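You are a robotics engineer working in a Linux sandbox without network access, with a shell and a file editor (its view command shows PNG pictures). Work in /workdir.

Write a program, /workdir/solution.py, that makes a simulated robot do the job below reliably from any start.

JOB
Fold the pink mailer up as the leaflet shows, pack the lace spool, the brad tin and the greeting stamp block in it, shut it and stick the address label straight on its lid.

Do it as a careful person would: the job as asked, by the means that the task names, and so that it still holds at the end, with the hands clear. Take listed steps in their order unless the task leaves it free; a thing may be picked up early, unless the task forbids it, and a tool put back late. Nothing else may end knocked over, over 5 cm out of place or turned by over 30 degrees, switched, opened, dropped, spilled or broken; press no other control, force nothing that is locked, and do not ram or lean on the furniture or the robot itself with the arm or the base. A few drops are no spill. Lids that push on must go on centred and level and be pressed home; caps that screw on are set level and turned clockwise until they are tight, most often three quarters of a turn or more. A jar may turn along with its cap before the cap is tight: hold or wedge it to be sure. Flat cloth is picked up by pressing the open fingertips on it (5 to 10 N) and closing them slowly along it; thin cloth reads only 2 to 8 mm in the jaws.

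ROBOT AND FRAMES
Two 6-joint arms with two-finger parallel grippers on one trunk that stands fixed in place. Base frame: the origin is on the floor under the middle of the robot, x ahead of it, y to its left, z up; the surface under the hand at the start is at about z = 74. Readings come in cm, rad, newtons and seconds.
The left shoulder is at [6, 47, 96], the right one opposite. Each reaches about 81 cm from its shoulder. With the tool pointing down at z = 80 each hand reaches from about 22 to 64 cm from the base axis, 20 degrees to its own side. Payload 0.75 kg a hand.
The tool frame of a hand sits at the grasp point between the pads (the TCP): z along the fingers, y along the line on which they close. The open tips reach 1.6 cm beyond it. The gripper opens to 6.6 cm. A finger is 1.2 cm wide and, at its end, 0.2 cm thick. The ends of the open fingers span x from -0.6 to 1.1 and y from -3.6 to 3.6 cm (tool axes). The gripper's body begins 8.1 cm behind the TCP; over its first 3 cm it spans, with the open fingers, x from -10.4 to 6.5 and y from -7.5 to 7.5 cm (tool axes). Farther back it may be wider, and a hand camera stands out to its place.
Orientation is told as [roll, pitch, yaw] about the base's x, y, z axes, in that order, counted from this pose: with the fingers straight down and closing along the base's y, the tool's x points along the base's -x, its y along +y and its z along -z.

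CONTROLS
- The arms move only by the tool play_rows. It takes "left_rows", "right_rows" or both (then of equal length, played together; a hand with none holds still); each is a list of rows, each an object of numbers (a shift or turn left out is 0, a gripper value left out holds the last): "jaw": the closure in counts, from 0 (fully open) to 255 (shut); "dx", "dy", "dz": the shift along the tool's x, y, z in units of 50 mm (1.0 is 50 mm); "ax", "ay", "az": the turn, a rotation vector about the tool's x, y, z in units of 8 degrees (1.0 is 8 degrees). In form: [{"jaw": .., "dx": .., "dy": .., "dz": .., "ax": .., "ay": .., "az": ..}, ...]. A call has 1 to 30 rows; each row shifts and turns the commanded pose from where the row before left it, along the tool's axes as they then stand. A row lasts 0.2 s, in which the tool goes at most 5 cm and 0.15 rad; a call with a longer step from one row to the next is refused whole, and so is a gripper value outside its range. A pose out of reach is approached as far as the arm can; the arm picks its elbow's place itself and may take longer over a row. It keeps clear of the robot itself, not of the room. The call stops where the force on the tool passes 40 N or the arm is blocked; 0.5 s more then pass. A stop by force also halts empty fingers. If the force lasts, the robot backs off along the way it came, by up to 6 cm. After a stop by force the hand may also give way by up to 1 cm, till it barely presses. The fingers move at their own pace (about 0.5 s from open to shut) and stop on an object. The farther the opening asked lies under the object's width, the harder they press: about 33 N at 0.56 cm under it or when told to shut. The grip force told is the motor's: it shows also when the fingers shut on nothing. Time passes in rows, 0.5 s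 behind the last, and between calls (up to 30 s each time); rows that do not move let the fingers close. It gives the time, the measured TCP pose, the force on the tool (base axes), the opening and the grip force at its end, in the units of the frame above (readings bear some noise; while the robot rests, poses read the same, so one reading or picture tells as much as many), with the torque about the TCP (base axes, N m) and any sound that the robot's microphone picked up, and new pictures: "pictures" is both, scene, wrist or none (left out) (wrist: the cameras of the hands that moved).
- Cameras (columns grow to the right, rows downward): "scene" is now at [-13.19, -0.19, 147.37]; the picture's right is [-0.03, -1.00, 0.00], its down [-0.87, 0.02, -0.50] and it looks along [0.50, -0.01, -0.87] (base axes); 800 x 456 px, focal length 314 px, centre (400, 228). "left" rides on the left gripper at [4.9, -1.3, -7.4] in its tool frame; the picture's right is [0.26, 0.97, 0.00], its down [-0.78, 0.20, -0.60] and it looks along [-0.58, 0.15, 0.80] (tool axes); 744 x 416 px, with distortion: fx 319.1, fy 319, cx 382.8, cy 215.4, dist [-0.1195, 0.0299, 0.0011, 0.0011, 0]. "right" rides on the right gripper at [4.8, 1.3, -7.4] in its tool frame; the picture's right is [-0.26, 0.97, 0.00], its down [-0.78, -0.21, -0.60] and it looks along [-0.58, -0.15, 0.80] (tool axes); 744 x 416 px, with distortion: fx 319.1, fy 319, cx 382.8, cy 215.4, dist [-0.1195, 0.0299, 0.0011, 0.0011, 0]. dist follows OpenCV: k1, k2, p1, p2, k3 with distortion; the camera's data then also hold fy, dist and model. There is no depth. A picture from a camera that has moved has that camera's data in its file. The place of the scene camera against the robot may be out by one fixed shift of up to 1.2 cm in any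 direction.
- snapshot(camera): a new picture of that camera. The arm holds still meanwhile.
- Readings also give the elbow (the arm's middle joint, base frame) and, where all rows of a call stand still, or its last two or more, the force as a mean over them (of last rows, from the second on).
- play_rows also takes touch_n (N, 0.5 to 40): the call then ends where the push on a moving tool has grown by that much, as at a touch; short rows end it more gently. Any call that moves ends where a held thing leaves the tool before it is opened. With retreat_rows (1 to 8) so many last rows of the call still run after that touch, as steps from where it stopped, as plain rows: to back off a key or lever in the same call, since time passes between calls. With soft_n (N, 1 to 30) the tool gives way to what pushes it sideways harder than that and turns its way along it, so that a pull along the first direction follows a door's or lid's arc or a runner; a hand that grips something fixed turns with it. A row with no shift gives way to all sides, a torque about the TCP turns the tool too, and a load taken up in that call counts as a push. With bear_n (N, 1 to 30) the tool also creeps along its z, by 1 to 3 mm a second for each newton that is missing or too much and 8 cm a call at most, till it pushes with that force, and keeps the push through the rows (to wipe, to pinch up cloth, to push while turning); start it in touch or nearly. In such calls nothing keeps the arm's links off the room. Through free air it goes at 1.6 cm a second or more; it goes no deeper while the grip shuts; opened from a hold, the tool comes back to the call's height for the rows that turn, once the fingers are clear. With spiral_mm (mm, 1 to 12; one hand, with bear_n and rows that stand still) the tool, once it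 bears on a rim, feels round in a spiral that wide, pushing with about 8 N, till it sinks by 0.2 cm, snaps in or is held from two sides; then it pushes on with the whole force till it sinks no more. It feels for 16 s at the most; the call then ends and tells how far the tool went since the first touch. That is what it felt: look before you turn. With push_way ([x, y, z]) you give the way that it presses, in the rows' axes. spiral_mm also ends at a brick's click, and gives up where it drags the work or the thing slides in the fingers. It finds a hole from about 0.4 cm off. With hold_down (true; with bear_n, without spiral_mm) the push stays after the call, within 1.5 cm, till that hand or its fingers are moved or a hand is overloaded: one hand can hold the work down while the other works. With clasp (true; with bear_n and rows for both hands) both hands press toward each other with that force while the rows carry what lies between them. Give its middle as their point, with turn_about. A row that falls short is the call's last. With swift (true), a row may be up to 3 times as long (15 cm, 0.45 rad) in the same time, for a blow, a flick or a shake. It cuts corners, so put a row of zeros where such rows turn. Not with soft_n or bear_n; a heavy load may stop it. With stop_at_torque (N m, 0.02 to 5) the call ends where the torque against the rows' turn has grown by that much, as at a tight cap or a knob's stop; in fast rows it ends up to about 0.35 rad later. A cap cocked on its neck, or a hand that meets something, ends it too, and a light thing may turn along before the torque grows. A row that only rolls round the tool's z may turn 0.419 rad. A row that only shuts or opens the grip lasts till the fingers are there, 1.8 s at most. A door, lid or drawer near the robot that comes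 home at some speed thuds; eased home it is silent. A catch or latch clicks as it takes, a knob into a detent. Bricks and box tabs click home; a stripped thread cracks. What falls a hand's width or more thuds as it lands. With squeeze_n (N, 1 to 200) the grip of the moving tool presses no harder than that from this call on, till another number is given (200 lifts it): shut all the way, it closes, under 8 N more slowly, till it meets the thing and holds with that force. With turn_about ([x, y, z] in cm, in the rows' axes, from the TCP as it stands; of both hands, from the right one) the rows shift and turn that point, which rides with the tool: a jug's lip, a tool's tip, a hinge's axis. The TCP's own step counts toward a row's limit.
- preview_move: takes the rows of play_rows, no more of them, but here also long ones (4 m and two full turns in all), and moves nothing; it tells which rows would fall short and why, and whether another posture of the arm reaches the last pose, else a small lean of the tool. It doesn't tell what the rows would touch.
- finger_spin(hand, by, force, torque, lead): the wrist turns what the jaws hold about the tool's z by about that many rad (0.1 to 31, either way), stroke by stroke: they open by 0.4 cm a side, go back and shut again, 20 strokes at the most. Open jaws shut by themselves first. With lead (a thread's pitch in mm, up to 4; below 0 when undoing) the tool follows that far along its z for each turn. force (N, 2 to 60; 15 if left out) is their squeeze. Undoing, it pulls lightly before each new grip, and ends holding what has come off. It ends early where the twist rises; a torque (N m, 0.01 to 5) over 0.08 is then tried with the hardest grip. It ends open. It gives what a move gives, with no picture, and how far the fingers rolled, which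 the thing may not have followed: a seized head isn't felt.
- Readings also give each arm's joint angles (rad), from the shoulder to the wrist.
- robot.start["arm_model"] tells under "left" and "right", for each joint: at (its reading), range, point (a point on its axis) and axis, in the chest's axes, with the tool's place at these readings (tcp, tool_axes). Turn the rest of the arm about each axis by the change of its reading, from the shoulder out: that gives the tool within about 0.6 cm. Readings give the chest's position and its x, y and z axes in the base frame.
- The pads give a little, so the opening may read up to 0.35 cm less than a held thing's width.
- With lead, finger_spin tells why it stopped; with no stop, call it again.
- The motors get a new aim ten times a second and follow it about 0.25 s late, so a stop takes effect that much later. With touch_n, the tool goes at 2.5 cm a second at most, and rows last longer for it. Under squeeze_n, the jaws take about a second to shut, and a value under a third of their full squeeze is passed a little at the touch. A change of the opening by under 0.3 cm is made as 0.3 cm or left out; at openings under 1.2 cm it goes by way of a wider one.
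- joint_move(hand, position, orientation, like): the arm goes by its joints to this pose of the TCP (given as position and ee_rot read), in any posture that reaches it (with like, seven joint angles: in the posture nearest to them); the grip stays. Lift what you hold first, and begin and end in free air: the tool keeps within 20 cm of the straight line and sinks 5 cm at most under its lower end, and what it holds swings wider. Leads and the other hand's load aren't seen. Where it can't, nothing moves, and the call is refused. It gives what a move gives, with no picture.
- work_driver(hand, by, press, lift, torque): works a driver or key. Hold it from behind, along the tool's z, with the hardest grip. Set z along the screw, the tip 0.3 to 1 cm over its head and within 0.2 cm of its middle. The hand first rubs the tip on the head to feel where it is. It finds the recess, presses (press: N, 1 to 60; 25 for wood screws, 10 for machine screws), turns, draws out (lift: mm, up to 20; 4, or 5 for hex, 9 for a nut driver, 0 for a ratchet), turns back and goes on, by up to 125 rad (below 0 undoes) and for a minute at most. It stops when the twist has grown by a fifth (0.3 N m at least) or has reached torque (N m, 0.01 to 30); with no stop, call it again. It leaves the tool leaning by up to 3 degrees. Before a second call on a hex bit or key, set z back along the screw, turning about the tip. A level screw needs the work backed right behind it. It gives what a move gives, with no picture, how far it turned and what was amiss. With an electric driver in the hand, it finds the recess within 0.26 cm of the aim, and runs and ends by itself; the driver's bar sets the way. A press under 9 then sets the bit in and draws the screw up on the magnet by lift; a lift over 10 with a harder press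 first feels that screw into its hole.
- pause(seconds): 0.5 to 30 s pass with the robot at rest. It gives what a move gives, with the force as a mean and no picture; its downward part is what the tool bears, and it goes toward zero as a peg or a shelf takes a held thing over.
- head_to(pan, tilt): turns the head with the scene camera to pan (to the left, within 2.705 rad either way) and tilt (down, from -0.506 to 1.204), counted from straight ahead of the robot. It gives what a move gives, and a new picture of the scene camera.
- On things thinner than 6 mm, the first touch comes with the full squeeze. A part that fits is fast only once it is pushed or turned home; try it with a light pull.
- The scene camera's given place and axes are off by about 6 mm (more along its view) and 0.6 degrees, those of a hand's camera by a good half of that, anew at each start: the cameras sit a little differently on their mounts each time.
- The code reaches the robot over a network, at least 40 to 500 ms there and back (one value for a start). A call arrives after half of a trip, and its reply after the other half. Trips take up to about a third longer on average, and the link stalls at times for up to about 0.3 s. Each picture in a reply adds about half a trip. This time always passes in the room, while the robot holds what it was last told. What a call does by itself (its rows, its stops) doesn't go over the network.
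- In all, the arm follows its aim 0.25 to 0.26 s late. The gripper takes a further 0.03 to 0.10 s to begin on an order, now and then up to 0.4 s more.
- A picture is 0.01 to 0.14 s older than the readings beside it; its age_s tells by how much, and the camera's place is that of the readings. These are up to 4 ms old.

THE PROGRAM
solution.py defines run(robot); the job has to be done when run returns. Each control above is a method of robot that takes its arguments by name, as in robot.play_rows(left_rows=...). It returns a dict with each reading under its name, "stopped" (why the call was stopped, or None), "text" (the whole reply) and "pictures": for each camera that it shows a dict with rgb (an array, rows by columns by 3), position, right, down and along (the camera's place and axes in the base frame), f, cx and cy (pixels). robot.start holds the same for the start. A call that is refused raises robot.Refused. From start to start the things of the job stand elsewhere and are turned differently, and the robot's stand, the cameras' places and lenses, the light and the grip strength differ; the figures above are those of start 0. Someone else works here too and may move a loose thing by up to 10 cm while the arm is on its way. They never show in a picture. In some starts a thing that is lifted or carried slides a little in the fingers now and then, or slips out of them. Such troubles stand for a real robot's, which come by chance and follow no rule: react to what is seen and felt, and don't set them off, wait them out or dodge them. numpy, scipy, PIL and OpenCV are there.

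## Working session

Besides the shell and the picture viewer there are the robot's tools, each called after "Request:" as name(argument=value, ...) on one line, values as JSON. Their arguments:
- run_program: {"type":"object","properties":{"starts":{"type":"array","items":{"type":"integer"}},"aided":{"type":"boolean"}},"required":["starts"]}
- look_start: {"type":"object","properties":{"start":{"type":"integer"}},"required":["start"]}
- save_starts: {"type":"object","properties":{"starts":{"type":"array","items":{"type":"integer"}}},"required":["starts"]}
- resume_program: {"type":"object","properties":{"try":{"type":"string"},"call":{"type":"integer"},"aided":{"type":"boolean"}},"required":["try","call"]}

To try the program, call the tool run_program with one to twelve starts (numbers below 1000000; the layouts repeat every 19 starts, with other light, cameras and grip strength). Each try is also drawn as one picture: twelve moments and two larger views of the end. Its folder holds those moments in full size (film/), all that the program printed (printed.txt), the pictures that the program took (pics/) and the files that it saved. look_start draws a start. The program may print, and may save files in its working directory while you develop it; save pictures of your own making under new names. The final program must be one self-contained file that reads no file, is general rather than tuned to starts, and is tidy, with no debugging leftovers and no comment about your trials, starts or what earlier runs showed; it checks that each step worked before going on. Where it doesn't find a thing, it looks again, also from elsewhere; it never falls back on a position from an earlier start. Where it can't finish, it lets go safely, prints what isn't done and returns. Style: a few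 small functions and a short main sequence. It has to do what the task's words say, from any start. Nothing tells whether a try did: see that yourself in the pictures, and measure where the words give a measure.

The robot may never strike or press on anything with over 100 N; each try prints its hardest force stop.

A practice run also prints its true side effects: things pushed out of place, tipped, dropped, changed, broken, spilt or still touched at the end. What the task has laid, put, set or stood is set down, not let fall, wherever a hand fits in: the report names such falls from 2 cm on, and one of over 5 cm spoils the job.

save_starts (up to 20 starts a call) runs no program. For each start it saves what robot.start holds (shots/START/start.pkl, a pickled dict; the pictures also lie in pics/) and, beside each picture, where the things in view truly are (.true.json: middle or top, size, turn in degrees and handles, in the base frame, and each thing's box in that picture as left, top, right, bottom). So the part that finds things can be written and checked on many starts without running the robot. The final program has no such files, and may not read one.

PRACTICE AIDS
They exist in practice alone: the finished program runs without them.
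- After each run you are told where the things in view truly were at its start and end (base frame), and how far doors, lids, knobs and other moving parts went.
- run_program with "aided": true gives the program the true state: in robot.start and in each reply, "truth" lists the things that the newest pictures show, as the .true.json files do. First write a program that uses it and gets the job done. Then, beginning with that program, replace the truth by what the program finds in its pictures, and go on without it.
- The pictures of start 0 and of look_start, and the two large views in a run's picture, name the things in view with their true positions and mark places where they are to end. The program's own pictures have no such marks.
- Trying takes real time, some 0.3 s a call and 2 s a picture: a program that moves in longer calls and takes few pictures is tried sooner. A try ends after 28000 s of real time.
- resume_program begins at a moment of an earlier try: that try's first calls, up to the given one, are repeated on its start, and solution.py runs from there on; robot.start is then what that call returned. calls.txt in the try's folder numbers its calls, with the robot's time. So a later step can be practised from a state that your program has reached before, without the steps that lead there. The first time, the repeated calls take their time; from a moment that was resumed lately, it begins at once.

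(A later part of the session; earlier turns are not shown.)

```bash
cd /workdir; ls; wc -l src/* dev/*
```

```text
dev
pics
runs
shots
solution.py
src
start0
v
  178 src/a_geometry.py
  144 src/b_rig.py
   65 src/c_mailer.py
  133 src/e_fold.py
   63 dev/aid.py
    7 dev/all.py
   19 dev/base0.py
   57 dev/base1.py
   87 dev/base2.py
    1 dev/cal.py
   15 dev/cam.py
   17 dev/e10.py
   10 dev/e11.py
   25 dev/e2.py
   16 dev/e3.py
   16 dev/e4.py
   20 dev/e5.py
    9 dev/e6.py
   20 dev/e7.py
   12 dev/e8.py
   14 dev/e9.py
   34 dev/fit0.py
   28 dev/kin.py
    8 dev/loc.py
    6 dev/mk.sh
   20 dev/mk2.sh
    8 dev/off.py
   12 dev/sheet.py
  127 dev/sim.py
   20 dev/t1.py
   16 dev/t10.py
   15 dev/t2.py
   23 dev/t3.py
   24 dev/t4.py
   49 dev/t5.py
   14 dev/t6.py
   16 dev/t7.py
   14 dev/t8.py
   25 dev/t9.py
   18 dev/top.py
 1405 total
```

```bash
cd /workdir; cat src/a_geometry.py src/b_rig.py
```

```text
"""Folds a mailer box from its flat blank, packs three things in it, shuts it and labels it."""
from collections import namedtuple

import cv2
import numpy as np
from scipy.ndimage import map_coordinates
from scipy.optimize import least_squares
from scipy.spatial.transform import Rotation

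TABLE = 74.0
OPEN = 6.6
HANDS = ('left', 'right')
OTHER = {'left': 'right', 'right': 'left'}
SIGN = {'left': -1, 'right': 1}

Aim = namedtuple('Aim', 'p R gap')


class Failed(Exception):
    """A step could not be done."""


# ---------------------------------------------------------------- geometry

def vec(*v):
    return np.array(v, float)


def unit(v):
    return np.asarray(v, float) / np.linalg.norm(v)


def sin(degrees):
    return np.sin(np.radians(degrees))


def cos(degrees):
    return np.cos(np.radians(degrees))


def turn(rotvec):
    return Rotation.from_rotvec(rotvec).as_matrix()


def rotvec(R):
    return Rotation.from_matrix(R).as_rotvec()


def rot_y(a):
    c, s = np.cos(a), np.sin(a)
    return np.array([[c, 0, s], [0, 1, 0], [-s, 0, c]])


def rot_z(a):
    c, s = np.cos(a), np.sin(a)
    return np.array([[c, -s, 0], [s, c, 0], [0, 0, 1]])


def wrap(a, period=2 * np.pi):
    return (a + period / 2) % period - period / 2


def down(x=0, y=0):
    """The direction of fingers that point down and lean, tip first, by so many degrees toward x and y."""
    return unit([np.tan(np.radians(x)), np.tan(np.radians(y)), -1])


class Frame:
    """An origin and three axes, possibly mirrored, in which places for a hand are told."""

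    def __init__(self, origin, axes):
        self.origin, self.axes = np.asarray(origin, float), axes

    def point(self, p):
        return self.origin + np.asarray(p, float) @ self.axes.T

    def local(self, p):
        return (np.asarray(p, float) - self.origin) @ self.axes

    def aim(self, tip, along, camera, gap, finger=None):
        """The tool pose with the fingers along a direction and the hand camera on a given side.

        The tip of the finger on the side `finger`, else the point between both tips, comes to `tip`."""
        z = unit(self.axes @ along)
        y = unit(np.cross(z, self.axes @ camera))
        R = np.column_stack([np.cross(y, z), y, z])
        which = 0 if finger is None else np.sign(y @ self.axes @ finger)
        return Aim(self.point(tip) - R @ vec(.25, which * gap / 2, 1.6), R, gap)


BASE = Frame([0, 0, 0], np.eye(3))


def shifted(aim, x=0, y=0, z=0):
    return aim._replace(p=aim.p + vec(x, y, z))


# ---------------------------------------------------------------- the arms

JOINT_LOW = vec(-3.054, -1.815, .2, -3.054, -1.83, -3.054)
JOINT_HIGH = vec(3.054, 1.22, 3.1, 3.054, 2.199, 3.054)
STIFFNESS = vec(60, 215, 140, 30, 100, 10)
UPPER_ARM, FOREARM, HAND_LENGTH = vec(5.95, 0, 30), 30.0, 19.97


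def shoulder(hand):
    return vec(6, -47 * SIGN[hand], 96)


def easy_aim(hand, tip, lean, gap=0):
    """Fingertips at a place, with the hand in the plane of the arm and leaning back toward the shoulder."""
    away = unit((tip - shoulder(hand)) * [1, 1, 0])
    return BASE.aim(tip, sin(lean) * away - vec(0, 0, cos(lean)), -away, gap)


def swung(hand, aim, toward, distance):
    """The aim moved by the waist alone, the softest joint, to the side on which a direction lies."""
    reach = aim.p - shoulder(hand)
    spin = rot_z(np.sign(np.cross(reach, toward)[2]) * distance / np.hypot(*reach[:2]))
    return Aim(shoulder(hand) + spin @ reach, spin @ aim.R, aim.gap)


def arm_chain(hand, q):
    """Elbow, wrist, tool point, tool axes and the six joint axes."""
    m = SIGN[hand]
    R1 = rot_z(m * q[0])
    R2 = R1 @ rot_y(q[1])
    R3 = R2 @ rot_y(q[2])
    R4 = R3 @ rot_z(m * q[3])
    R5 = R4 @ rot_y(q[4])
    R6 = R5 @ rot_z(m * q[5])
    elbow = shoulder(hand) + R2 @ UPPER_ARM
    wrist = elbow + R3[:, 2] * FOREARM
    axes = [m * R1[:, 2], R1[:, 1], R1[:, 1], m * R3[:, 2], R4[:, 1], m * R5[:, 2]]
    return elbow, wrist, wrist + R6[:, 2] * HAND_LENGTH, R6, np.array(axes)


def forward(hand, q):
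    return arm_chain(hand, q)[2:4]


def inverse(hand, p, R):
    """Joint angles for a tool pose, or None where it is out of reach."""
    m, upper = SIGN[hand], np.linalg.norm(UPPER_ARM)
    w = p - HAND_LENGTH * R[:, 2] - shoulder(hand)
    bend = (w @ w - upper ** 2 - FOREARM ** 2) / (2 * upper * FOREARM)
    if abs(bend) > 1:
        return None
    bend, crank = np.arccos(bend), np.arctan2(UPPER_ARM[0], UPPER_ARM[2])
    waist = np.arctan2(w[1], w[0])
    lift = np.arctan2(np.hypot(w[0], w[1]), w[2]) - crank
    lift -= np.arctan2(FOREARM * np.sin(bend), upper + FOREARM * np.cos(bend))
    M = (rot_z(waist) @ rot_y(lift + bend + crank)).T @ R
    q = vec(m * waist, lift, bend + crank, m * np.arctan2(M[1, 2], M[0, 2]),
            np.arccos(np.clip(M[2, 2], -1, 1)), m * np.arctan2(M[2, 1], -M[2, 0]))
    return q if (q > JOINT_LOW).all() and (q < JOINT_HIGH).all() else None


def pushing(hand, aim, force):
    """The aim beyond a touch at which the soft joints press there with the fingertips with a force (N)."""
    q = inverse(hand, aim.p, aim.R)
    if q is None:
        return aim
    elbow, wrist, p, R, axes = arm_chain(hand, q)
    levers = p + 1.6 * R[:, 2] - np.array([shoulder(hand), shoulder(hand), elbow, wrist, wrist, wrist])
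    return Aim(*forward(hand, q + (np.cross(levers / 100, force) * axes).sum(1) / STIFFNESS), aim.gap)


def gravity_load(hand, q):
    """Rough torque (N m) that the arm's weight puts on each joint."""
    elbow, wrist, _, R, axes = arm_chain(hand, q)
    pivots = np.array([shoulder(hand), shoulder(hand), elbow, wrist, wrist, wrist])
    load = np.zeros(6)
    for centre, mass, last in (((pivots[0] + elbow) / 2, .8, 2), ((elbow + wrist) / 2, .7, 3),
                               (wrist + 8 * R[:, 2], .9, 6)):
        arm = (centre - pivots[:last]) / 100
        load[:last] += 9.81 * mass * (arm[:, 0] * axes[:last, 1] - arm[:, 1] * axes[:last, 0])
    return load


# ---------------------------------------------------------------- moving

FRICTION = np.radians([.14, .9, .46, .13, .24, .16])
SAG = np.radians([0, -.165, -.06, -.5, -.6, 0])
FINGERS_DOWN = np.diag([-1., 1, -1])


class Arm:
    """One arm: its calibration, where it is meant to be, and the pose that its motors were told."""

    def __init__(self, hand, reading):
        self.hand = hand
        self.offset, self.flex, self.shift = np.zeros(6), np.zeros(6), np.zeros(3)
        self.way, self.bias = np.zeros(6), np.zeros(6)
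        self.read(reading)
        self.aim = Aim(*self.true_pose(), OPEN)
        self.stop()

    def read(self, reading):
        R = Rotation.from_euler('xyz', reading[self.hand + '_ee_rot']).as_matrix() @ FINGERS_DOWN
        self.pose = np.array(reading[self.hand + '_position']), R
        self.q = inverse(self.hand, *self.pose)
        if self.q is None:
            self.q = np.delete(reading[self.hand + '_joint angles'], 2)
        self.force = np.array(reading[self.hand + '_ft_force'])
        self.gap = reading[self.hand + '_gripper_width']

    def stop(self):
        """After a stop the motors hold about the pose that was reached."""
        self.told, self.q_aim, self.exact = self.pose, self.q.copy(), False
        self.aim = Aim(*self.true_pose(), self.aim.gap)

    def true_pose(self):
        p, R = forward(self.hand, self.q + self.offset + self.flex * gravity_load(self.hand, self.q))
        return p + self.shift, R

    def joints(self, aim):
        """The joint readings at which the tool truly is at aim, or None."""
        q = inverse(self.hand, aim.p - self.shift, aim.R)
        return None if q is None else q - self.offset - self.flex * gravity_load(self.hand, q)

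    def row(self, aim, slack):
        """The row that takes the tool on to aim, with the joints' sag and (unless slack) friction allowed for."""
        q = self.joints(aim)
        if not slack:
            self.way = np.clip(self.way + (q - self.q_aim) / np.radians(.1), -1, 1)
        p, R = forward(self.hand, q + self.way * FRICTION + SAG * gravity_load(self.hand, q) + self.bias)
        shift, spin = self.told[1].T @ (p - self.told[0]), rotvec(self.told[1].T @ R)
        spin *= min(1, .148 / max(np.linalg.norm(spin), 1e-9))
        shift *= min(1, 4.9 / max(np.linalg.norm(shift), 1e-9))
        self.told = self.told[0] + self.told[1] @ shift, self.told[1] @ turn(spin)
        self.q_aim, self.aim = q, aim
        values = [*shift / 5, *np.degrees(spin) / 8, round(255 * (1 - aim.gap / OPEN))]
        return dict(zip(('dx', 'dy', 'dz', 'ax', 'ay', 'az', 'jaw'), map(float, values)))

    def line(self, aims, step, start=None):
        """Straight pieces through the aims, at most step cm a row."""
        path = [start or self.aim]
        for b in aims:
            a = path[-1]
            spin = rotvec(a.R.T @ b.R)
            n = int(np.ceil(max(np.linalg.norm(b.p - a.p) / step, np.linalg.norm(spin) / min(.12, .08 * step), .1)))
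            path += [Aim(a.p + (b.p - a.p) * t, a.R @ turn(spin * t), b.gap) for t in np.arange(1, n + 1) / n]
        return path[1:]

    def arc(self, start, aim):
        """The way to an aim on which the joints turn evenly; for long moves in free air."""
        a, b = inverse(self.hand, *start[:2]), inverse(self.hand, *aim[:2])
        if a is None or b is None:
            raise Failed(f'a place is out of the {self.hand} arm\'s reach')
        for n in range(1, 200):
            poses = [forward(self.hand, a + (b - a) * t) for t in np.linspace(0, 1, n + 1)]
            if all(np.linalg.norm(u[0] - v[0]) < 3.5 and np.linalg.norm(rotvec(u[1].T @ v[1])) < .125
                   for u, v in zip(poses, poses[1:])):
                return [Aim(p, R, aim.gap) for p, R in poses[1:]]


class Rig:
    """Both arms, moved in true coordinates."""

    def __init__(self, robot):
        self.robot = robot
        self.arms = {hand: Arm(hand, robot.start) for hand in HANDS}
        self.reply = robot.start

    def take(self, reply):
        self.reply = reply
        for arm in self.arms.values():
            arm.read(reply)

    def play(self, paths, free=False, slack=False, **options):
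        """Plays paths (hand: aims, one a row). Tells whether they ran to their end."""
        n = max(map(len, paths.values()))
        if any(self.arms[hand].joints(aim) is None for hand in paths for aim in paths[hand]):
            raise Failed('a place is out of reach')
        before = {hand: self.arms[hand].q for hand in paths}
        for first in range(0, n, 30):
            rows = {hand + '_rows': [self.arms[hand].row(path[min(i, len(path) - 1)], slack)
                                     for i in range(first, min(n, first + 30))] for hand, path in paths.items()}
            self.take(self.robot.play_rows(**rows, **options))
            if self.reply['stopped'] or 'out of reach' in self.reply['text']:
                for hand in HANDS if self.reply['stopped'] else paths:
                    self.arms[hand].stop()
                return False
        for hand in paths if free else ():
            arm = self.arms[hand]
            arm.bias += .3 * np.clip(arm.q_aim - arm.q, -.015, .015) * (abs(arm.q - before[hand]) > .015) * arm.exact
        return True

    def move(self, hand, *aims, step=1.5, **options):
        return self.play({hand: self.arms[hand].line(aims, step)}, **options)

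    def both(self, aims, step=1.5, **options):
        """Moves both hands in step through their lists of aims."""
        paths = {hand: self.arms[hand].line(aims[hand], step) for hand in HANDS}
        n = max(map(len, paths.values()))
        return self.play({hand: [path[i * len(path) // n] for i in range(n)] for hand, path in paths.items()}, **options)

    def grip(self, hand, gap, **options):
        return self.play({hand: [self.arms[hand].aim._replace(gap=gap)] * 2}, **options)

    def wait(self, seconds):
        self.take(self.robot.pause(seconds=seconds))

    def restate(self, hand):
        """Tells the motors their pose outright, since rows only count on from the last one."""
        arm = self.arms[hand]
        angles = Rotation.from_matrix(arm.told[1] @ FINGERS_DOWN).as_euler('xyz')
        self.take(self.robot.joint_move(hand=hand, position=arm.told[0].tolist(), orientation=angles.tolist(),
                                        like=np.insert(arm.q, 2, 0).tolist()))
        arm.exact = True

    def travel(self, hand, aim, height):
        """Goes up till the fingers are height cm over the table, across, and down to aim."""
        arm = self.arms[hand]
        up, over = (shifted(a, z=max(0, TABLE + height + 1.6 - a.p[2])) for a in (arm.aim, aim))
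        if not arm.exact:
            self.move(hand, up, step=3)
            self.restate(hand)
        path = arm.line([up], 3) + arm.arc(up, over) + [over] + arm.line([aim], 2, start=over)
        if not self.play({hand: path}, free=True):
            raise Failed(f'the {hand} arm was stopped on its way')
```

```bash
cd /workdir; cat src/c_mailer.py src/e_fold.py
```

```text
# ---------------------------------------------------------------- the mailer

CARD = .3
HALF_WIDTH, HALF_DEPTH, WALL = 9.33, 5.65, 6.33
EAR_X, EAR, SIDE_END, TOP_END, INNER_END = 9.0, 5.26, 15.65, 16.3, 22.45
LID_Y, TUCK_Y, WING_X = 11.94, 22.94, 8.22

Panel = namedtuple('Panel', 'parent pivot axis outline')


def blank_panels():
    """The blank lying flat, x to the right and y toward the lid. Angles count toward the shut box."""
    def mirrored(half):
        return half + [(-x, y) for x, y in reversed(half)]

    def both_ends(half):
        return half + [(x, -y) for x, y in reversed(half)]

    panels = {
        'base': Panel(None, (0, 0), (1, 0), mirrored([(HALF_WIDTH, -HALF_DEPTH), (HALF_WIDTH, HALF_DEPTH)])),
        'front wall': Panel('base', (0, -HALF_DEPTH), (-1, 0), mirrored([(EAR_X, -11.98), (EAR_X, -HALF_DEPTH)])),
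        'back wall': Panel('base', (0, HALF_DEPTH), (1, 0), mirrored([(EAR_X, HALF_DEPTH), (EAR_X, LID_Y)])),
        'lid': Panel('back wall', (0, LID_Y), (1, 0), mirrored([(WING_X, LID_Y), (WING_X, TUCK_Y)])),
        'tuck flap': Panel('lid', (0, TUCK_Y), (1, 0),
                           mirrored([(7.75, TUCK_Y), (7.75, 26.6), (7.2, 28), (5.75, 28.57)]))}
    ear = [(EAR_X, 5.9), (EAR_X + EAR, 5.9), (EAR_X + EAR, 10.17), (11.63, 11.66), (EAR_X, 11.66)]
    wing = [(WING_X, 12.2), (10.58, 13.04), (12.51, 15.09), (13.6, 16.9), (13.6, 20.37), (WING_X, 22.25)]
    for hand, s in SIGN.items():
        for name, parent, x, outline in (
                ('front ear', 'front wall', EAR_X, [(x, -y) for x, y in reversed(ear)]),
                ('back ear', 'back wall', EAR_X, ear),
                ('outer wall', 'base', HALF_WIDTH, both_ends([(HALF_WIDTH, -5.65), (SIDE_END, -5.65)])),
                ('wall top', hand + ' outer wall', SIDE_END, both_ends([(SIDE_END, -5.4), (TOP_END, -5.4)])),
                ('inner wall', hand + ' wall top', TOP_END, both_ends([(TOP_END, -5.4), (INNER_END, -5.11)])),
                ('lid wing', 'lid', WING_X, wing)):
            panels[f'{hand} {name}'] = Panel(parent, (s * x, 0), (0, -s), [(s * u, y) for u, y in outline][::s])
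    return panels


PANELS = blank_panels()


class Mailer:
    """Where the mailer lies and how far each crease is folded (degrees)."""

    def __init__(self, x, y, yaw):
        self.place = vec(x, y, yaw)
        self.angles = {name: 0. for name in PANELS if name != 'base'}

    def frame(self, hand='right'):
        """The floor of the box on the table, with x toward the side of that hand."""
        return Frame([*self.place[:2], TABLE], rot_z(np.radians(self.place[2])) * [SIGN[hand], 1, 1])

    def panel(self, name, hand='right', angles=None):
        """The frame that carries a panel's flat coordinates (z = 0 in the middle of the card) to where it is."""
        angles = {**self.angles, **(angles or {})}
        origin, axes = np.zeros(3), np.eye(3)
        while name != 'base':
            pivot = vec(*PANELS[name].pivot, 0)
            fold = turn(vec(*PANELS[name].axis, 0) * np.radians(angles[name]))
            origin, axes, name = pivot + fold @ (origin - pivot), fold @ axes, PANELS[name].parent
        floor = self.frame()
        return Frame(floor.point(origin + [0, 0, CARD / 2]), floor.axes @ axes * [SIGN[hand], 1, 1])


# ---------------------------------------------------------------- folding

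def slide(job, goal):
    """Slides the flat blank over the table to goal (x, y, yaw) under the fingertips of both hands."""
    def at(hand, place, z):
        return easy_aim(hand, Mailer(*place).frame(hand).point((11, 9, z)), 20)
    start = job.box.place
    for hand in HANDS:
        job.travel(hand, at(hand, start, 2.5))
    job.rig.both({hand: [at(hand, start, -.9)] for hand in HANDS}, step=.7)
    job.rig.both({hand: [at(hand, start + (goal - start) * t, -.9) for t in np.linspace(.2, 1, 5)] for hand in HANDS})
    for _ in range(3):
        lag = {hand: (at(hand, goal, 0).p - arm.true_pose()[0])[:2] for hand, arm in job.rig.arms.items()}
        if max(np.hypot(*v) for v in lag.values()) < .6:
            break
        job.rig.both({hand: [shifted(arm.aim, *lag[hand])] for hand, arm in job.rig.arms.items()}, step=.7)
    job.rig.both({hand: [at(hand, goal, -.9), at(hand, goal, 2.5)] for hand in HANDS})


def pin(job, hand, u=7., y=2.8, lean=35):
    """Pins the blank to the table with the fingertips."""
    over, touch = (job.box.frame(hand).aim((u, y, z), down(x=-lean), (-1, 0, 0), 0) for z in (2.5, .4))
    job.travel(hand, over)
    job.rig.move(hand, touch, pushing(hand, touch, (0, 0, -22)), step=.7)


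def let_go(job, hand, gap=None, rise=3.):
    """Opens the fingers, if asked, and draws them back along their length."""
    if gap is not None:
        job.rig.grip(hand, gap, squeeze_n=200)
    aim = job.rig.arms[hand].aim
    job.rig.move(hand, aim._replace(p=aim.p - rise * aim.R[:, 2]))


def hook(job, hand, pivot, out, camera):
    """Gives aims for the outer fingertip of a hand, by its distance from a crease and its height."""
    side, out = job.box.frame(hand), vec(*out, 0)

    def at(distance, z, lean=5, gap=OPEN):
        return side.aim(vec(*pivot, z) + distance * out, down(*-lean * out[:2]), camera, gap, finger=out)
    return at, side.axes @ -out


def pry(job, hand, crease, length, angle=55):
    """Lifts the edge of a flat panel with the friction of a fingertip, far enough for it to stay off the table."""
    at, inward = hook(job, hand, *crease)
    job.travel(hand, at(length + .9, 2))
    job.rig.move(hand, at(length + .9, -.7), step=.7)
    job.rig.move(hand, at(length + .9, .4), swung(hand, at(length + .9, .4), inward, 3.6), step=.5, slack=True)
    arc = [swung(hand, at(length * cos(a), length * sin(a)), inward, 2.4 - a / 45) for a in range(5, angle + 1, 5)]
    job.rig.move(hand, *arc, step=.4)
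    job.rig.move(hand, at(length + 1.5, length * sin(angle)))


def fold_flat(job, hand, crease, length, lean=5, gap=OPEN, dwell=3):
    """Goes under a raised edge and folds the panel right over, so that it springs back to about upright."""
    at, _ = hook(job, hand, *crease)
    job.travel(hand, at(length + 1.3, .7, lean, gap), low=True)
    rise = [at(d * length, z * length, lean, gap) for d, z in ((.9, .14), (.7, .42), (.35, .6))]
    over = [at(.64 * length * cos(a), .3 + .64 * length * sin(a), lean + (23 - lean) * (a - 90) / 90, gap)
            for a in range(90, 181, 15)]
    job.rig.move(hand, *rise, *over, step=.8)
    job.rig.wait(dwell)
    job.rig.move(hand, *over[::-1], at(1.5, .7 * length, lean, gap), at(2.5, length + 2, lean, gap))


def crimp_front_ear(job, hand, dwell=3):
    """Sweeps a front ear round its upright crease with one finger and pinches it flat onto the front wall."""
    side = job.box.frame(hand)

    def at(angle, gap, z=2.4, radius=3.3):
        tip = (EAR_X + radius * cos(angle), radius * sin(angle) - HALF_DEPTH, z)
        return side.aim(tip, down(), (1, 0, 0), gap, finger=(0, 1, 0))
    job.travel(hand, at(-50, 2, radius=4.5))
    job.rig.move(hand, *(at(a, min(OPEN, 2 + a / 15)) for a in range(0, 136, 15)), step=.8)
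    job.rig.move(hand, *(side.aim((EAR_X - 3.3, -5.5, 2.4), down(), (1, 0, 0), gap) for gap in (6, 4, 2, 0)), squeeze_n=15)
    job.rig.wait(dwell)
    job.rig.grip(hand, OPEN, squeeze_n=200)
    job.rig.move(hand, at(135, OPEN), at(110, OPEN), at(80, OPEN), at(80, OPEN, z=8))


def raise_back_wall(job, hand):
    """Swings the back wall up by its ear and keeps it there, with the ear pressed onto the floor of the box."""
    name, side = hand + ' back ear', job.box.frame(hand)

    def at(wall, ear, gap, z=0.):
        tip = job.box.panel(name, hand, {'back wall': wall, name: ear}).point((EAR_X + 2.6, 8.5, 0))
        return side.aim(side.local(tip) + vec(0, 0, z), down(y=.6 * wall - 15), (0, 1, 0), gap)
    wall, ear = job.box.angles['back wall'], job.box.angles[name]
    job.travel(hand, at(wall, ear, 4.5, z=4))
    job.rig.move(hand, at(wall, ear, 4.5))
    job.rig.grip(hand, 0, squeeze_n=8)
    job.rig.move(hand, *(at(a, 90, 0) for a in np.linspace(wall, 90, 12)), at(90, 90, 0, z=-.1), step=.6)
    job.rig.grip(hand, 0, squeeze_n=30)
    job.rig.move(hand, at(90, 90, 0, z=-.9), step=.3)


def lift_side(job, hand):
    """Takes the standing inner wall and lifts the outer wall with it, so that this stays off the table."""
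    side = job.box.frame(hand)

    def at(outer, inner, gap, back=0.):
        tip = vec(HALF_WIDTH + WALL * cos(outer) + 3.5 * cos(inner), -1, .6 + WALL * sin(outer) + 3.5 * sin(inner))
        return side.aim(tip + back * vec(cos(inner), 0, sin(inner)), down(x=inner - 90), (0, 1, 0), gap)
    outer = job.box.angles[hand + ' outer wall']
    inner = outer + job.box.angles[hand + ' wall top'] + job.box.angles[hand + ' inner wall']
    job.travel(hand, at(outer, inner, 4.5, back=4))
    job.rig.move(hand, at(outer, inner, 4.5))
    job.rig.grip(hand, 0, squeeze_n=12)
    job.rig.move(hand, *(at(a, 100, 0) for a in np.linspace(outer, 65, 6)), step=.8)
    job.rig.wait(1)
    job.rig.move(hand, at(45, 105, 0), at(30, 110, 0), step=.8)
    let_go(job, hand, 3, rise=4.5)


def roll_side(job, hand):
    """Raises the outer wall and pinches the inner wall down onto it till the tabs are in their slots."""
    side = job.box.frame(hand)

    def at(u, z, lean, gap=OPEN):
        return side.aim((u, -1, z), down(x=-lean), (0, 1, 0), gap, finger=(1, 0, 0))
    job.travel(hand, at(21, 2.5, 50))
    job.rig.move(hand, at(15, 1.2, 50), at(13, 1.8, 50), at(11.3, 2.6, 48), at(9.6, 3, 45), step=.8)
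    job.rig.move(hand, *(at(9.6, 2.8, lean, gap) for lean, gap in (
        (40, 6.2), (35, 5.6), (30, 5), (25, 4.4), (20, 3.7), (15, 3), (10, 2.3), (5, 1.6))), step=.8, squeeze_n=200)
    job.rig.move(hand, side.aim((EAR_X, -1, 2.4), down(), (0, 1, 0), 0))


FRONT_CREASE = (2.5, -HALF_DEPTH), (0, -1), (1, 0, 0)
EAR_CREASE = (EAR_X, 8), (1, 0), (0, -1, 0)
SIDE_CREASE = (TOP_END - .3, -1), (1, 0), (0, 1, 0)
```

```bash
cd /workdir; cat dev/mk2.sh dev/aid.py dev/loc.py dev/off.py; cat /tmp/b.sh /tmp/o.sh; cat dev/cal.py
```

```text
# usage: sh dev/mk2.sh 'code for go(job)' START [RUN CALL]
cd /workdir; cat src/a_geometry.py src/b_rig.py src/c_mailer.py src/e_*.py dev/cal.py dev/aid.py > solution.py
python3 - "$@" >> solution.py <<'EOP'
import sys,pickle,textwrap
a=sys.argv
if len(a)>3: print('N0=%s\nSTATE=%r'%(a[4],pickle.load(open(f'runs/{a[3]}/states.pkl','rb'))[int(a[4])]))
else: print('N0=0;STATE=None')
print(f'''
def go(job):
    L,R='left','right'
{textwrap.indent(a[1],'    ')}
def run(robot):
    job=AidJob(robot,CAL[{a[2]}],STATE,N0)
    try: go(job)
    except Exception:
        import traceback;say(traceback.format_exc()[-700:])
    job.tap.save()
''')
EOP
python3 -c "compile(open('solution.py').read(),'s','exec')"


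import pickle, os
np.set_printoptions(precision=2,suppress=True,linewidth=170)
LOG=open('out.txt','w')
def say(*a): print(*a,file=LOG,flush=True)
def tidy(t):
    import re
    return re.sub(r'-0(?![.\d])','0',re.sub(r' +',' ',t).replace('[ ','[').replace('. ',' ').replace(' ]',']').replace('.]',']')).replace('travel.travel','tr')
def short(n): return ''.join(w[0] for w in n.split())
class Tap:
    """logs calls and stores the job's state after each"""
    def __init__(s,robot,n=0): s._r=robot;s.start=robot.start;s.Refused=robot.Refused;s.n=n;s.states={};s.job=None;s.log=[];s.last='';s.ang={};s.shown={};s.b0=0
    def keep(s):
        if s.job: s.states[s.n]=pickle.dumps(dict(arms={h:{**a.__dict__,'aim':tuple(a.aim)} for h,a in s.job.rig.arms.items()},box=s.job.box.__dict__,ang=s.ang,more=getattr(s.job,'more',{})))
    def save(s):
        s.keep();pickle.dump(s.states,open('states.pkl','wb'));pickle.dump(s.log,open('log.pkl','wb'))
    def __getattr__(s,name):
        def f(**k):
            import traceback
            r=getattr(s._r,name)(**k);s.n+=1;job=s.job
            st=[f.name for f in traceback.extract_stack()[:-1] if f.name not in('play','move','run','f','<module>','<lambda>')][-2:]
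            out=f'{s.n} '+'.'.join(st)
            for h in HANDS:
                a=job.rig.arms[h];a.read(r)
                if h+'_rows' in k:
                    p,R=a.true_pose();F=job.box.frame(h)
                    out+=f' {h[0]} {F.local(p+R@[.25,0,1.6]).round(1)} e{((p-a.aim.p)@F.axes).round(1)} F{(a.force@F.axes).round(0)} w{a.gap:.1f}'
            for t in r.get('truth',[]):
                if 'now' in t: s.ang[t['name'][12:]]=t['now']
                if t['name']=='pink mailer': s.ang['box']=[*t['centre'][:2],t['yaw'],t['tilt']]
            an=' '.join(f'{short(n)}={v:.0f}' for n,v in s.ang.items() if n!='box' and abs(v-getattr(s,'shown',{}).get(n,0))>1.5)
            s.shown={**getattr(s,'shown',{}),**{n:v for n,v in s.ang.items() if n!='box' and abs(v-getattr(s,'shown',{}).get(n,0))>1.5}}
            b=np.array(s.ang.get('box',[0]*4))
            if abs(b-getattr(s,'b0',0)).dot([1,1,.3,.3])>.4: an+=f' box{b.round(1)}';s.b0=b
            snd=[l for l in r['text'].split('\n') if 'sound' in l or 'hear' in l or 'click' in l or 'out of reach' in l]
            say(tidy(out),'|',tidy(an),(r['stopped'] or '')[:80],*r.get('hits',[]),*snd)
            s.log.append(dict(r=r,n=s.n,ang=dict(s.ang),told={h:a.told for h,a in job.rig.arms.items()},hands=[h for h in HANDS if h+'_rows' in k]))
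            if r['stopped'] or 'out of reach' in r['text']:
                for h in HANDS:
                    if h+'_rows' in k or r['stopped']: job.rig.arms[h].stop()
            s.keep();return r
        return f
class AidJob:
    def __init__(s,robot,cal=None,state=None,n=0):
        s.tap=Tap(robot,n);s.tap.job=s;s.rig=Rig(s.tap);s.box=Mailer(0,0,0);s.height=9
        if cal:
            for h,x in zip(HANDS,np.array(cal)):
                a=s.rig.arms[h];a.offset,a.flex,a.shift=x[:6],x[12:18],x[18:];a.stop()
        if state:
            st=pickle.loads(state);s.box.__dict__=st['box'];s.tap.ang=st['ang']
            for h in HANDS: s.rig.arms[h].__dict__={**st['arms'][h],'aim':Aim(*st['arms'][h]['aim'])}
        for t in robot.start['truth']:
            if 'now' in t: s.tap.ang[t['name'][12:]]=t['now']
            if t['name']=='pink mailer': s.tap.ang['box']=[*t['centre'][:2],t['yaw'],t['tilt']]
        s.look()
    def look(s,*a,**k):
        s.box.place=vec(*s.tap.ang['box'][:3]);s.box.angles.update({n:v for n,v in s.tap.ang.items() if n!='box'})
    def travel(s,hand,aim,low=False):
        if low: s.rig.move(hand,aim,free=True)
        else: s.rig.travel(hand,aim,s.height)
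    def park(s,hand):
        s.travel(hand,s.box.frame(hand).aim((20,0,17),down(x=-20),(0,-1,0),OPEN))
"""usage: exec in a test file; gives new(), ck(), back()"""
import time,copy,os
os.chdir('/workdir');exec(open('dev/sim.py').read().split("if __name__")[0])
import glob
for f in['src/b_rig.py',*sorted(glob.glob('src/e_*.py')),'dev/aid.py']: exec(open(f).read().replace("open('out.txt','w')","sys.stdout").replace("if s.job: s.states","if 0: s.states"))
def new(**k):
    global sim,job
    sim=Sim(**k);job=AidJob(sim);return job
"""python3 dev/off.py 'new args' file : runs go(job) offline"""
import sys,textwrap,glob
exec(open('/workdir/dev/loc.py').read())
eval('new(%s)'%sys.argv[1])
exec("def go(job):\n    L,R='left','right'\n"+textwrap.indent(open(sys.argv[2]).read(),'    '))
try: go(job)
finally:
    if sim.shots: sim.sheet()
cd /workdir; d=$(ls -dt runs/*_start* | head -1); [ -n "$1" ] && d=runs/$1; echo $d; grep -v -E "^[0-9]+ (tr |travel.restate|[a-z_.]*wait).*\| *$" $d/out.txt | cut -c1-200 | tail -n ${2:-200}
cd /workdir; python3 dev/off.py "$1" /tmp/x.txt 2>&1 | grep -v -E "^[0-9]+ (tr |travel.restate|[a-z_.]*wait).*\| *$" | cut -c1-190
CAL={3:[[0.00515, 0.00228, -0.00296, -0.02277, 0.02506, -0.01202, -0.44805, -0.17163, 0.47073, -0.00297, -0.00292, 0.00136, 0.0, 0.00028, -0.0003, 0.00459, 0.00373, -0.0, 0.27051, -0.11332, 0.06628], [0.01694, 0.00283, 0.0008, -0.0704, 0.0036, 0.01914, -0.11447, 0.0108, -0.57901, -0.00114, -2e-05, 0.00085, -0.0, 0.00037, -0.00131, -0.01071, -0.00921, 0.0, -0.05988, 0.24077, -0.29801]],0:[[0.01112, 0.00758, -0.0134, -0.02215, -0.00796, 0.01954, 0.09337, 0.14294, 0.04867, 0.0005, 0.00619, -0.00165, 0.0, -0.00061, 0.00376, 0.00368, 0.00147, 0.0, 0.01861, 0.20852, 0.14365], [-0.01078, -0.01746, 0.0186, 0.02031, -0.00771, -0.0133, 0.02454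, -0.07769, 0.13386, 0.00813, -0.0034, -0.00073, 0.0, 0.0012, -0.00061, 0.00753, 0.00135, 0.0, 0.05711, 0.08139, 0.09693]]}
```

View /workdir/start0/pics/000_scene.png

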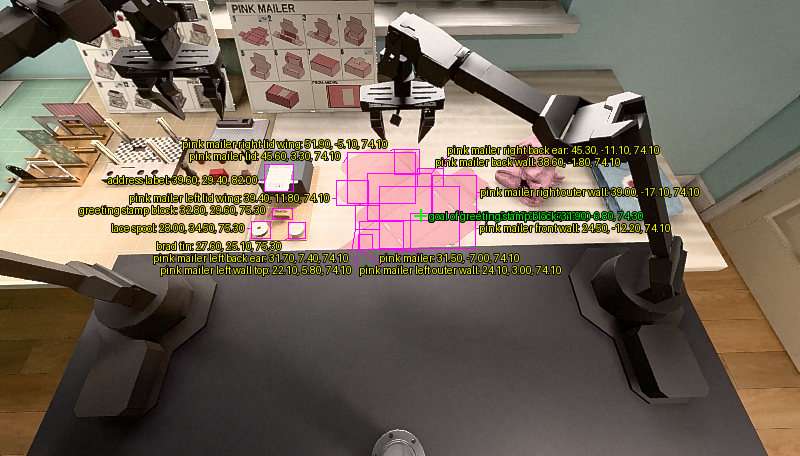

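```bash
cd /workdir; cat /tmp/x.txt; sed -n '/^def go/,$p' solution.py; ls runs | tail -8; sh /tmp/b.sh 026_start0 | tail -60
```

```text
job.park(R);F=job.box.frame(L)
over,touch=(F.aim((7,2.8,z),down(x=-35),(-1,0,0),0) for z in(2.5,.4))
job.travel(L,over);job.rig.move(L,touch,pushing(L,touch,F.axes@vec(0,-4,-20)),step=.7)
job.look()
for lean,fin,P,step in ((5,1,3,.3),(5,1,6,.3),(5,1,6,1.5),(15,1,6,.3),(-3,1,6,.3),(0,-1,6,.3),(0,-1,3,.3),(5,1,9,.3)):
    job.look();F=job.box.frame(R);inw=F.axes@vec(0,1,0);gap=OPEN if fin>0 else 0
    at=lambda d,z:F.aim((2.5,-HALF_DEPTH-d-(0 if fin>0 else .2),z),down(y=lean),(1,0,0),gap,finger=(0,-1,0))
    say('##',lean,fin,P,step)
    job.travel(R,at(WALL+.9,2),low=(lean,P)!=(5,3));job.rig.move(R,at(WALL+.9,-.7),step=.7)
    job.rig.move(R,at(WALL+.9,.4),swung(R,at(WALL+.9,.4),inw,.9+P/2.2),step=.5,slack=True)
    job.rig.move(R,*(pushing(R,at(WALL,z),inw*P) for z in (.3,1.1)),step=step)
    job.rig.move(R,at(WALL+1.5,1.1),at(WALL+1.5,2))
def go(job):
    L,R='left','right'
    job.park(R);F=job.box.frame(L)
    over,touch=(F.aim((7,2.8,z),down(x=-35),(-1,0,0),0) for z in(2.5,.4))
    job.travel(L,over);job.rig.move(L,touch,pushing(L,touch,F.axes@vec(0,-4,-20)),step=.7)
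    job.look()
    for lean,fin,P,step in ((5,1,3,.3),(5,1,6,.3),(5,1,6,1.5),(15,1,6,.3),(-3,1,6,.3),(0,-1,6,.3),(0,-1,3,.3),(5,1,9,.3)):
        job.look();F=job.box.frame(R);inw=F.axes@vec(0,1,0);gap=OPEN if fin>0 else 0
        at=lambda d,z:F.aim((2.5,-HALF_DEPTH-d-(0 if fin>0 else .2),z),down(y=lean),(1,0,0),gap,finger=(0,-1,0))
        say('##',lean,fin,P,step)
        job.travel(R,at(WALL+.9,2),low=(lean,P)!=(5,3));job.rig.move(R,at(WALL+.9,-.7),step=.7)
        job.rig.move(R,at(WALL+.9,.4),swung(R,at(WALL+.9,.4),inw,.9+P/2.2),step=.5,slack=True)
        job.rig.move(R,*(pushing(R,at(WALL,z),inw*P) for z in (.3,1.1)),step=step)
        job.rig.move(R,at(WALL+1.5,1.1),at(WALL+1.5,2))
def run(robot):
    job=AidJob(robot,CAL[0],STATE,N0)
    try: go(job)
    except Exception:
        import traceback;say(traceback.format_exc()[-700:])
    job.tap.save()

021_start3
021_start7
022_start3
023_start3
024_start0
025_start0
026_start0
027_start0
runs/026_start0
1 tr l [31.9 25.5 32.7] e[0 0 0] F[-1 1 -2] w6.6 |  box[31.5 -7 -54 0] 
7 slide.both l [10.4 8.9 0.6] e[-0.5 -0.1 1.5] F[17 1 28] w0.0 r [11.5 9.9 0.5] e[0.5 0.8 1.4] F[3 -11 19] w0.0 |  box[32.4 -7.4 -51 0] 
8 slide.both l [1.2 17.5 0.6] e[-0.8 -1.8 1.4] F[9 -5 15] w0.0 r [15.7 7.3 0.6] e[-0.1 0.8 1.4] F[0 6 5] w0.0 |  box[36.4 -7.1 -77 0] 
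9 slide.both l [1.7 19.4 0.6] e[-1.1 -1.8 1.5] F[-4 -3 4] w0.0 r [15.7 6.6 0.6] e[-0.2 0.9 1.5] F[0 7 4] w0.0 |  box[36.4 -6.7 -79 0] 
10 slide.both l [2.2 19.2 2.3] e[0.2 -0.2 -0.2] F[-4 0 -3] w0.0 r [15.8 6.4 2.6] e[0 0 0.1] F[0 5 -3] w0.0 |  box[36.6 -6.7 -78 0] 
13 slide.both l [10.4 9.4 0.5] e[-0.5 0.4 1.4] F[10 -6 19] w0.0 r [11.2 9.8 0.5] e[0.2 0.8 1.4] F[7 -11 22] w0.0 |  box[37.1 -6.9 -77 0] 
14 slide.both l [9.3 11.2 0.5] e[-1.1 -0.7 1.4] F[9 -8 16] w0.0 r [11.7 8.7 0.6] e[0.6 1.4 1.5] F[1 7 5] w0.0 |  box[37.5 -6.6 -83 0] 
15 slide.both l [10.1 11.7 0.6] e[-1.5 -0.8 1.5] F[-8 1 4] w0.0 r [10.8 7.2 0.6] e[0.4 1.3 1.5] F[-1 6 5] w0.0 |  box[36.9 -5.3 -87 0] 
16 slide.both l [10.6 11.7 2.3] e[0.1 -0.1 -0.2] F[-4 2 -3] w0.0 r [11 7.1 2.6] e[-0.1 -0.2 0.1] F[-4 5 -3] w0.0 |  
19 go.pin l [6.4 3.5 0.7] e[-0.5 0.7 1.5] F[8 -5 17] w0.0 |  box[37.5 -5.8 -87 0] 
21 go.pry r [2.5 -9.8 0.4] e[0 -0.2 0.8] F[10 -6 26] w6.6 |  
22 go.pry r [4 -8 0.4] e[-0.5 -1.3 -0.3] F[-1 -4 6] w6.6 |  box[38.1 -6 -85 0] 
23 go.pry r [3.1 -5 5.7] e[-0.1 0.1 0.2] F[0 0 -4] w6.6 |  box[38.4 -6 -83 0] 
24 go.pry r [2.4 -10.2 5.7] e[-0.1 0 0.2] F[-5 3 -3] w6.6 |  
25 fold_flat.travel r [2.6 -10 1] e[0.1 0 0] F[-1 1 2] w6.6 |  
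26 go.fold_flat r [2.4 1.4 1.7] e[-0.1 0 0.1] F[0 -1 11] w6.5 |  
28 go.fold_flat r [2.4 -4.9 8.8] e[-0.1 0 0.2] F[-4 4 -1] w6.6 |  
30 go.pry r [12 8 0.3] e[0.2 0 0.7] F[5 -8 17] w6.6 |  
31 go.pry r [11 7.3 0.3] e[2.2 1.1 -0.4] F[7 1 0] w6.6 |  
32 go.pry r [7.4 7.5 5.2] e[-0.4 0.1 0.6] F[2 -4 0] w6.6 | rbe=23 box[38.7 -6.1 -82 0] 
33 go.pry r [12.5 8 4.7] e[0 0 0.1] F[-3 7 -2] w6.6 |  
34 fold_flat.travel r [12.1 8.1 1.1] e[-0.1 0.1 0.1] F[2 -6 2] w6.6 |  
35 go.fold_flat r [2.6 8.2 2.1] e[0 0.2 0.5] F[2 -1 14] w6.6 | rbe=172 
37 go.fold_flat r [8.2 7.9 7.6] e[0 -0.1 0.1] F[-4 5 -2] w6.6 | rbe=100 
39 go.crimp_front_ear r [6.7 -6.6 2.3] e[0 0 -0.1] F[2 -2 2] w6.6 |  
40 go.crimp_front_ear r [5.6 -5.5 2.3] e[-0.1 0 -0.1] F[0 -1 0] w0.0 |  
42 crimp_front_ear.grip r [5.6 -5.5 2.3] e[-0.1 0 -0.1] F[1 -1 2] w6.6 |  
43 go.crimp_front_ear r [9.5 -5.6 8.1] e[-0.1 0.1 0.1] F[0 0 -3] w6.6 |  
45 go.let_go l [9.7 2.1 1.6] e[0.1 0 0] F[-5 4 -4] w0.0 |  box[38.2 -5.5 -81 0] 
48 go.pin r [6.4 3.3 0.6] e[-0.6 0.5 1.5] F[6 -10 21] w0.0 |  box[38.7 -5 -81 0] 
50 go.pry l [11.8 8 0.4] e[0 0 0.8] F[7 -4 14] w6.6 |  
51 go.pry l [11.1 6.5 0.3] e[1.3 1.5 -0.4] F[6 1 2] w6.6 |  
52 go.pry l [8.1 7.2 4.8] e[0 0.2 0.2] F[7 -5 1] w6.6 | lbe=7 box[39.2 -4.8 -84 0] 
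53 go.pry l [12.6 8.2 4.6] e[0.2 0.2 0] F[-7 5 -2] w6.6 |  
54 fold_flat.travel l [12.3 8.1 1.1] e[0 0.1 0.1] F[5 -4 2] w6.6 |  
55 go.fold_flat l [2.6 8 1.7] e[0 0 0.1] F[-8 6 -2] w6.6 | lbe=9 box[39.4 -4.7 -85 0] 
57 go.fold_flat l [8.3 8 7.5] e[0.1 0 -0.1] F[-9 6 -2] w6.6 |  
59 go.crimp_front_ear l [6.6 -6.5 2.5] e[0 0.1 0.1] F[7 -2 2] w6.6 |  
60 go.crimp_front_ear l [5.6 -5.4 2.6] e[-0.1 0.1 0.2] F[3 -1 1] w0.0 |  
62 crimp_front_ear.grip l [5.6 -5.4 2.5] e[-0.1 0.1 0.1] F[2 -2 1] w6.6 |  
63 go.crimp_front_ear l [9.5 -5.5 8.1] e[-0.1 0.1 0.1] F[-1 1 -3] w6.6 |  
```

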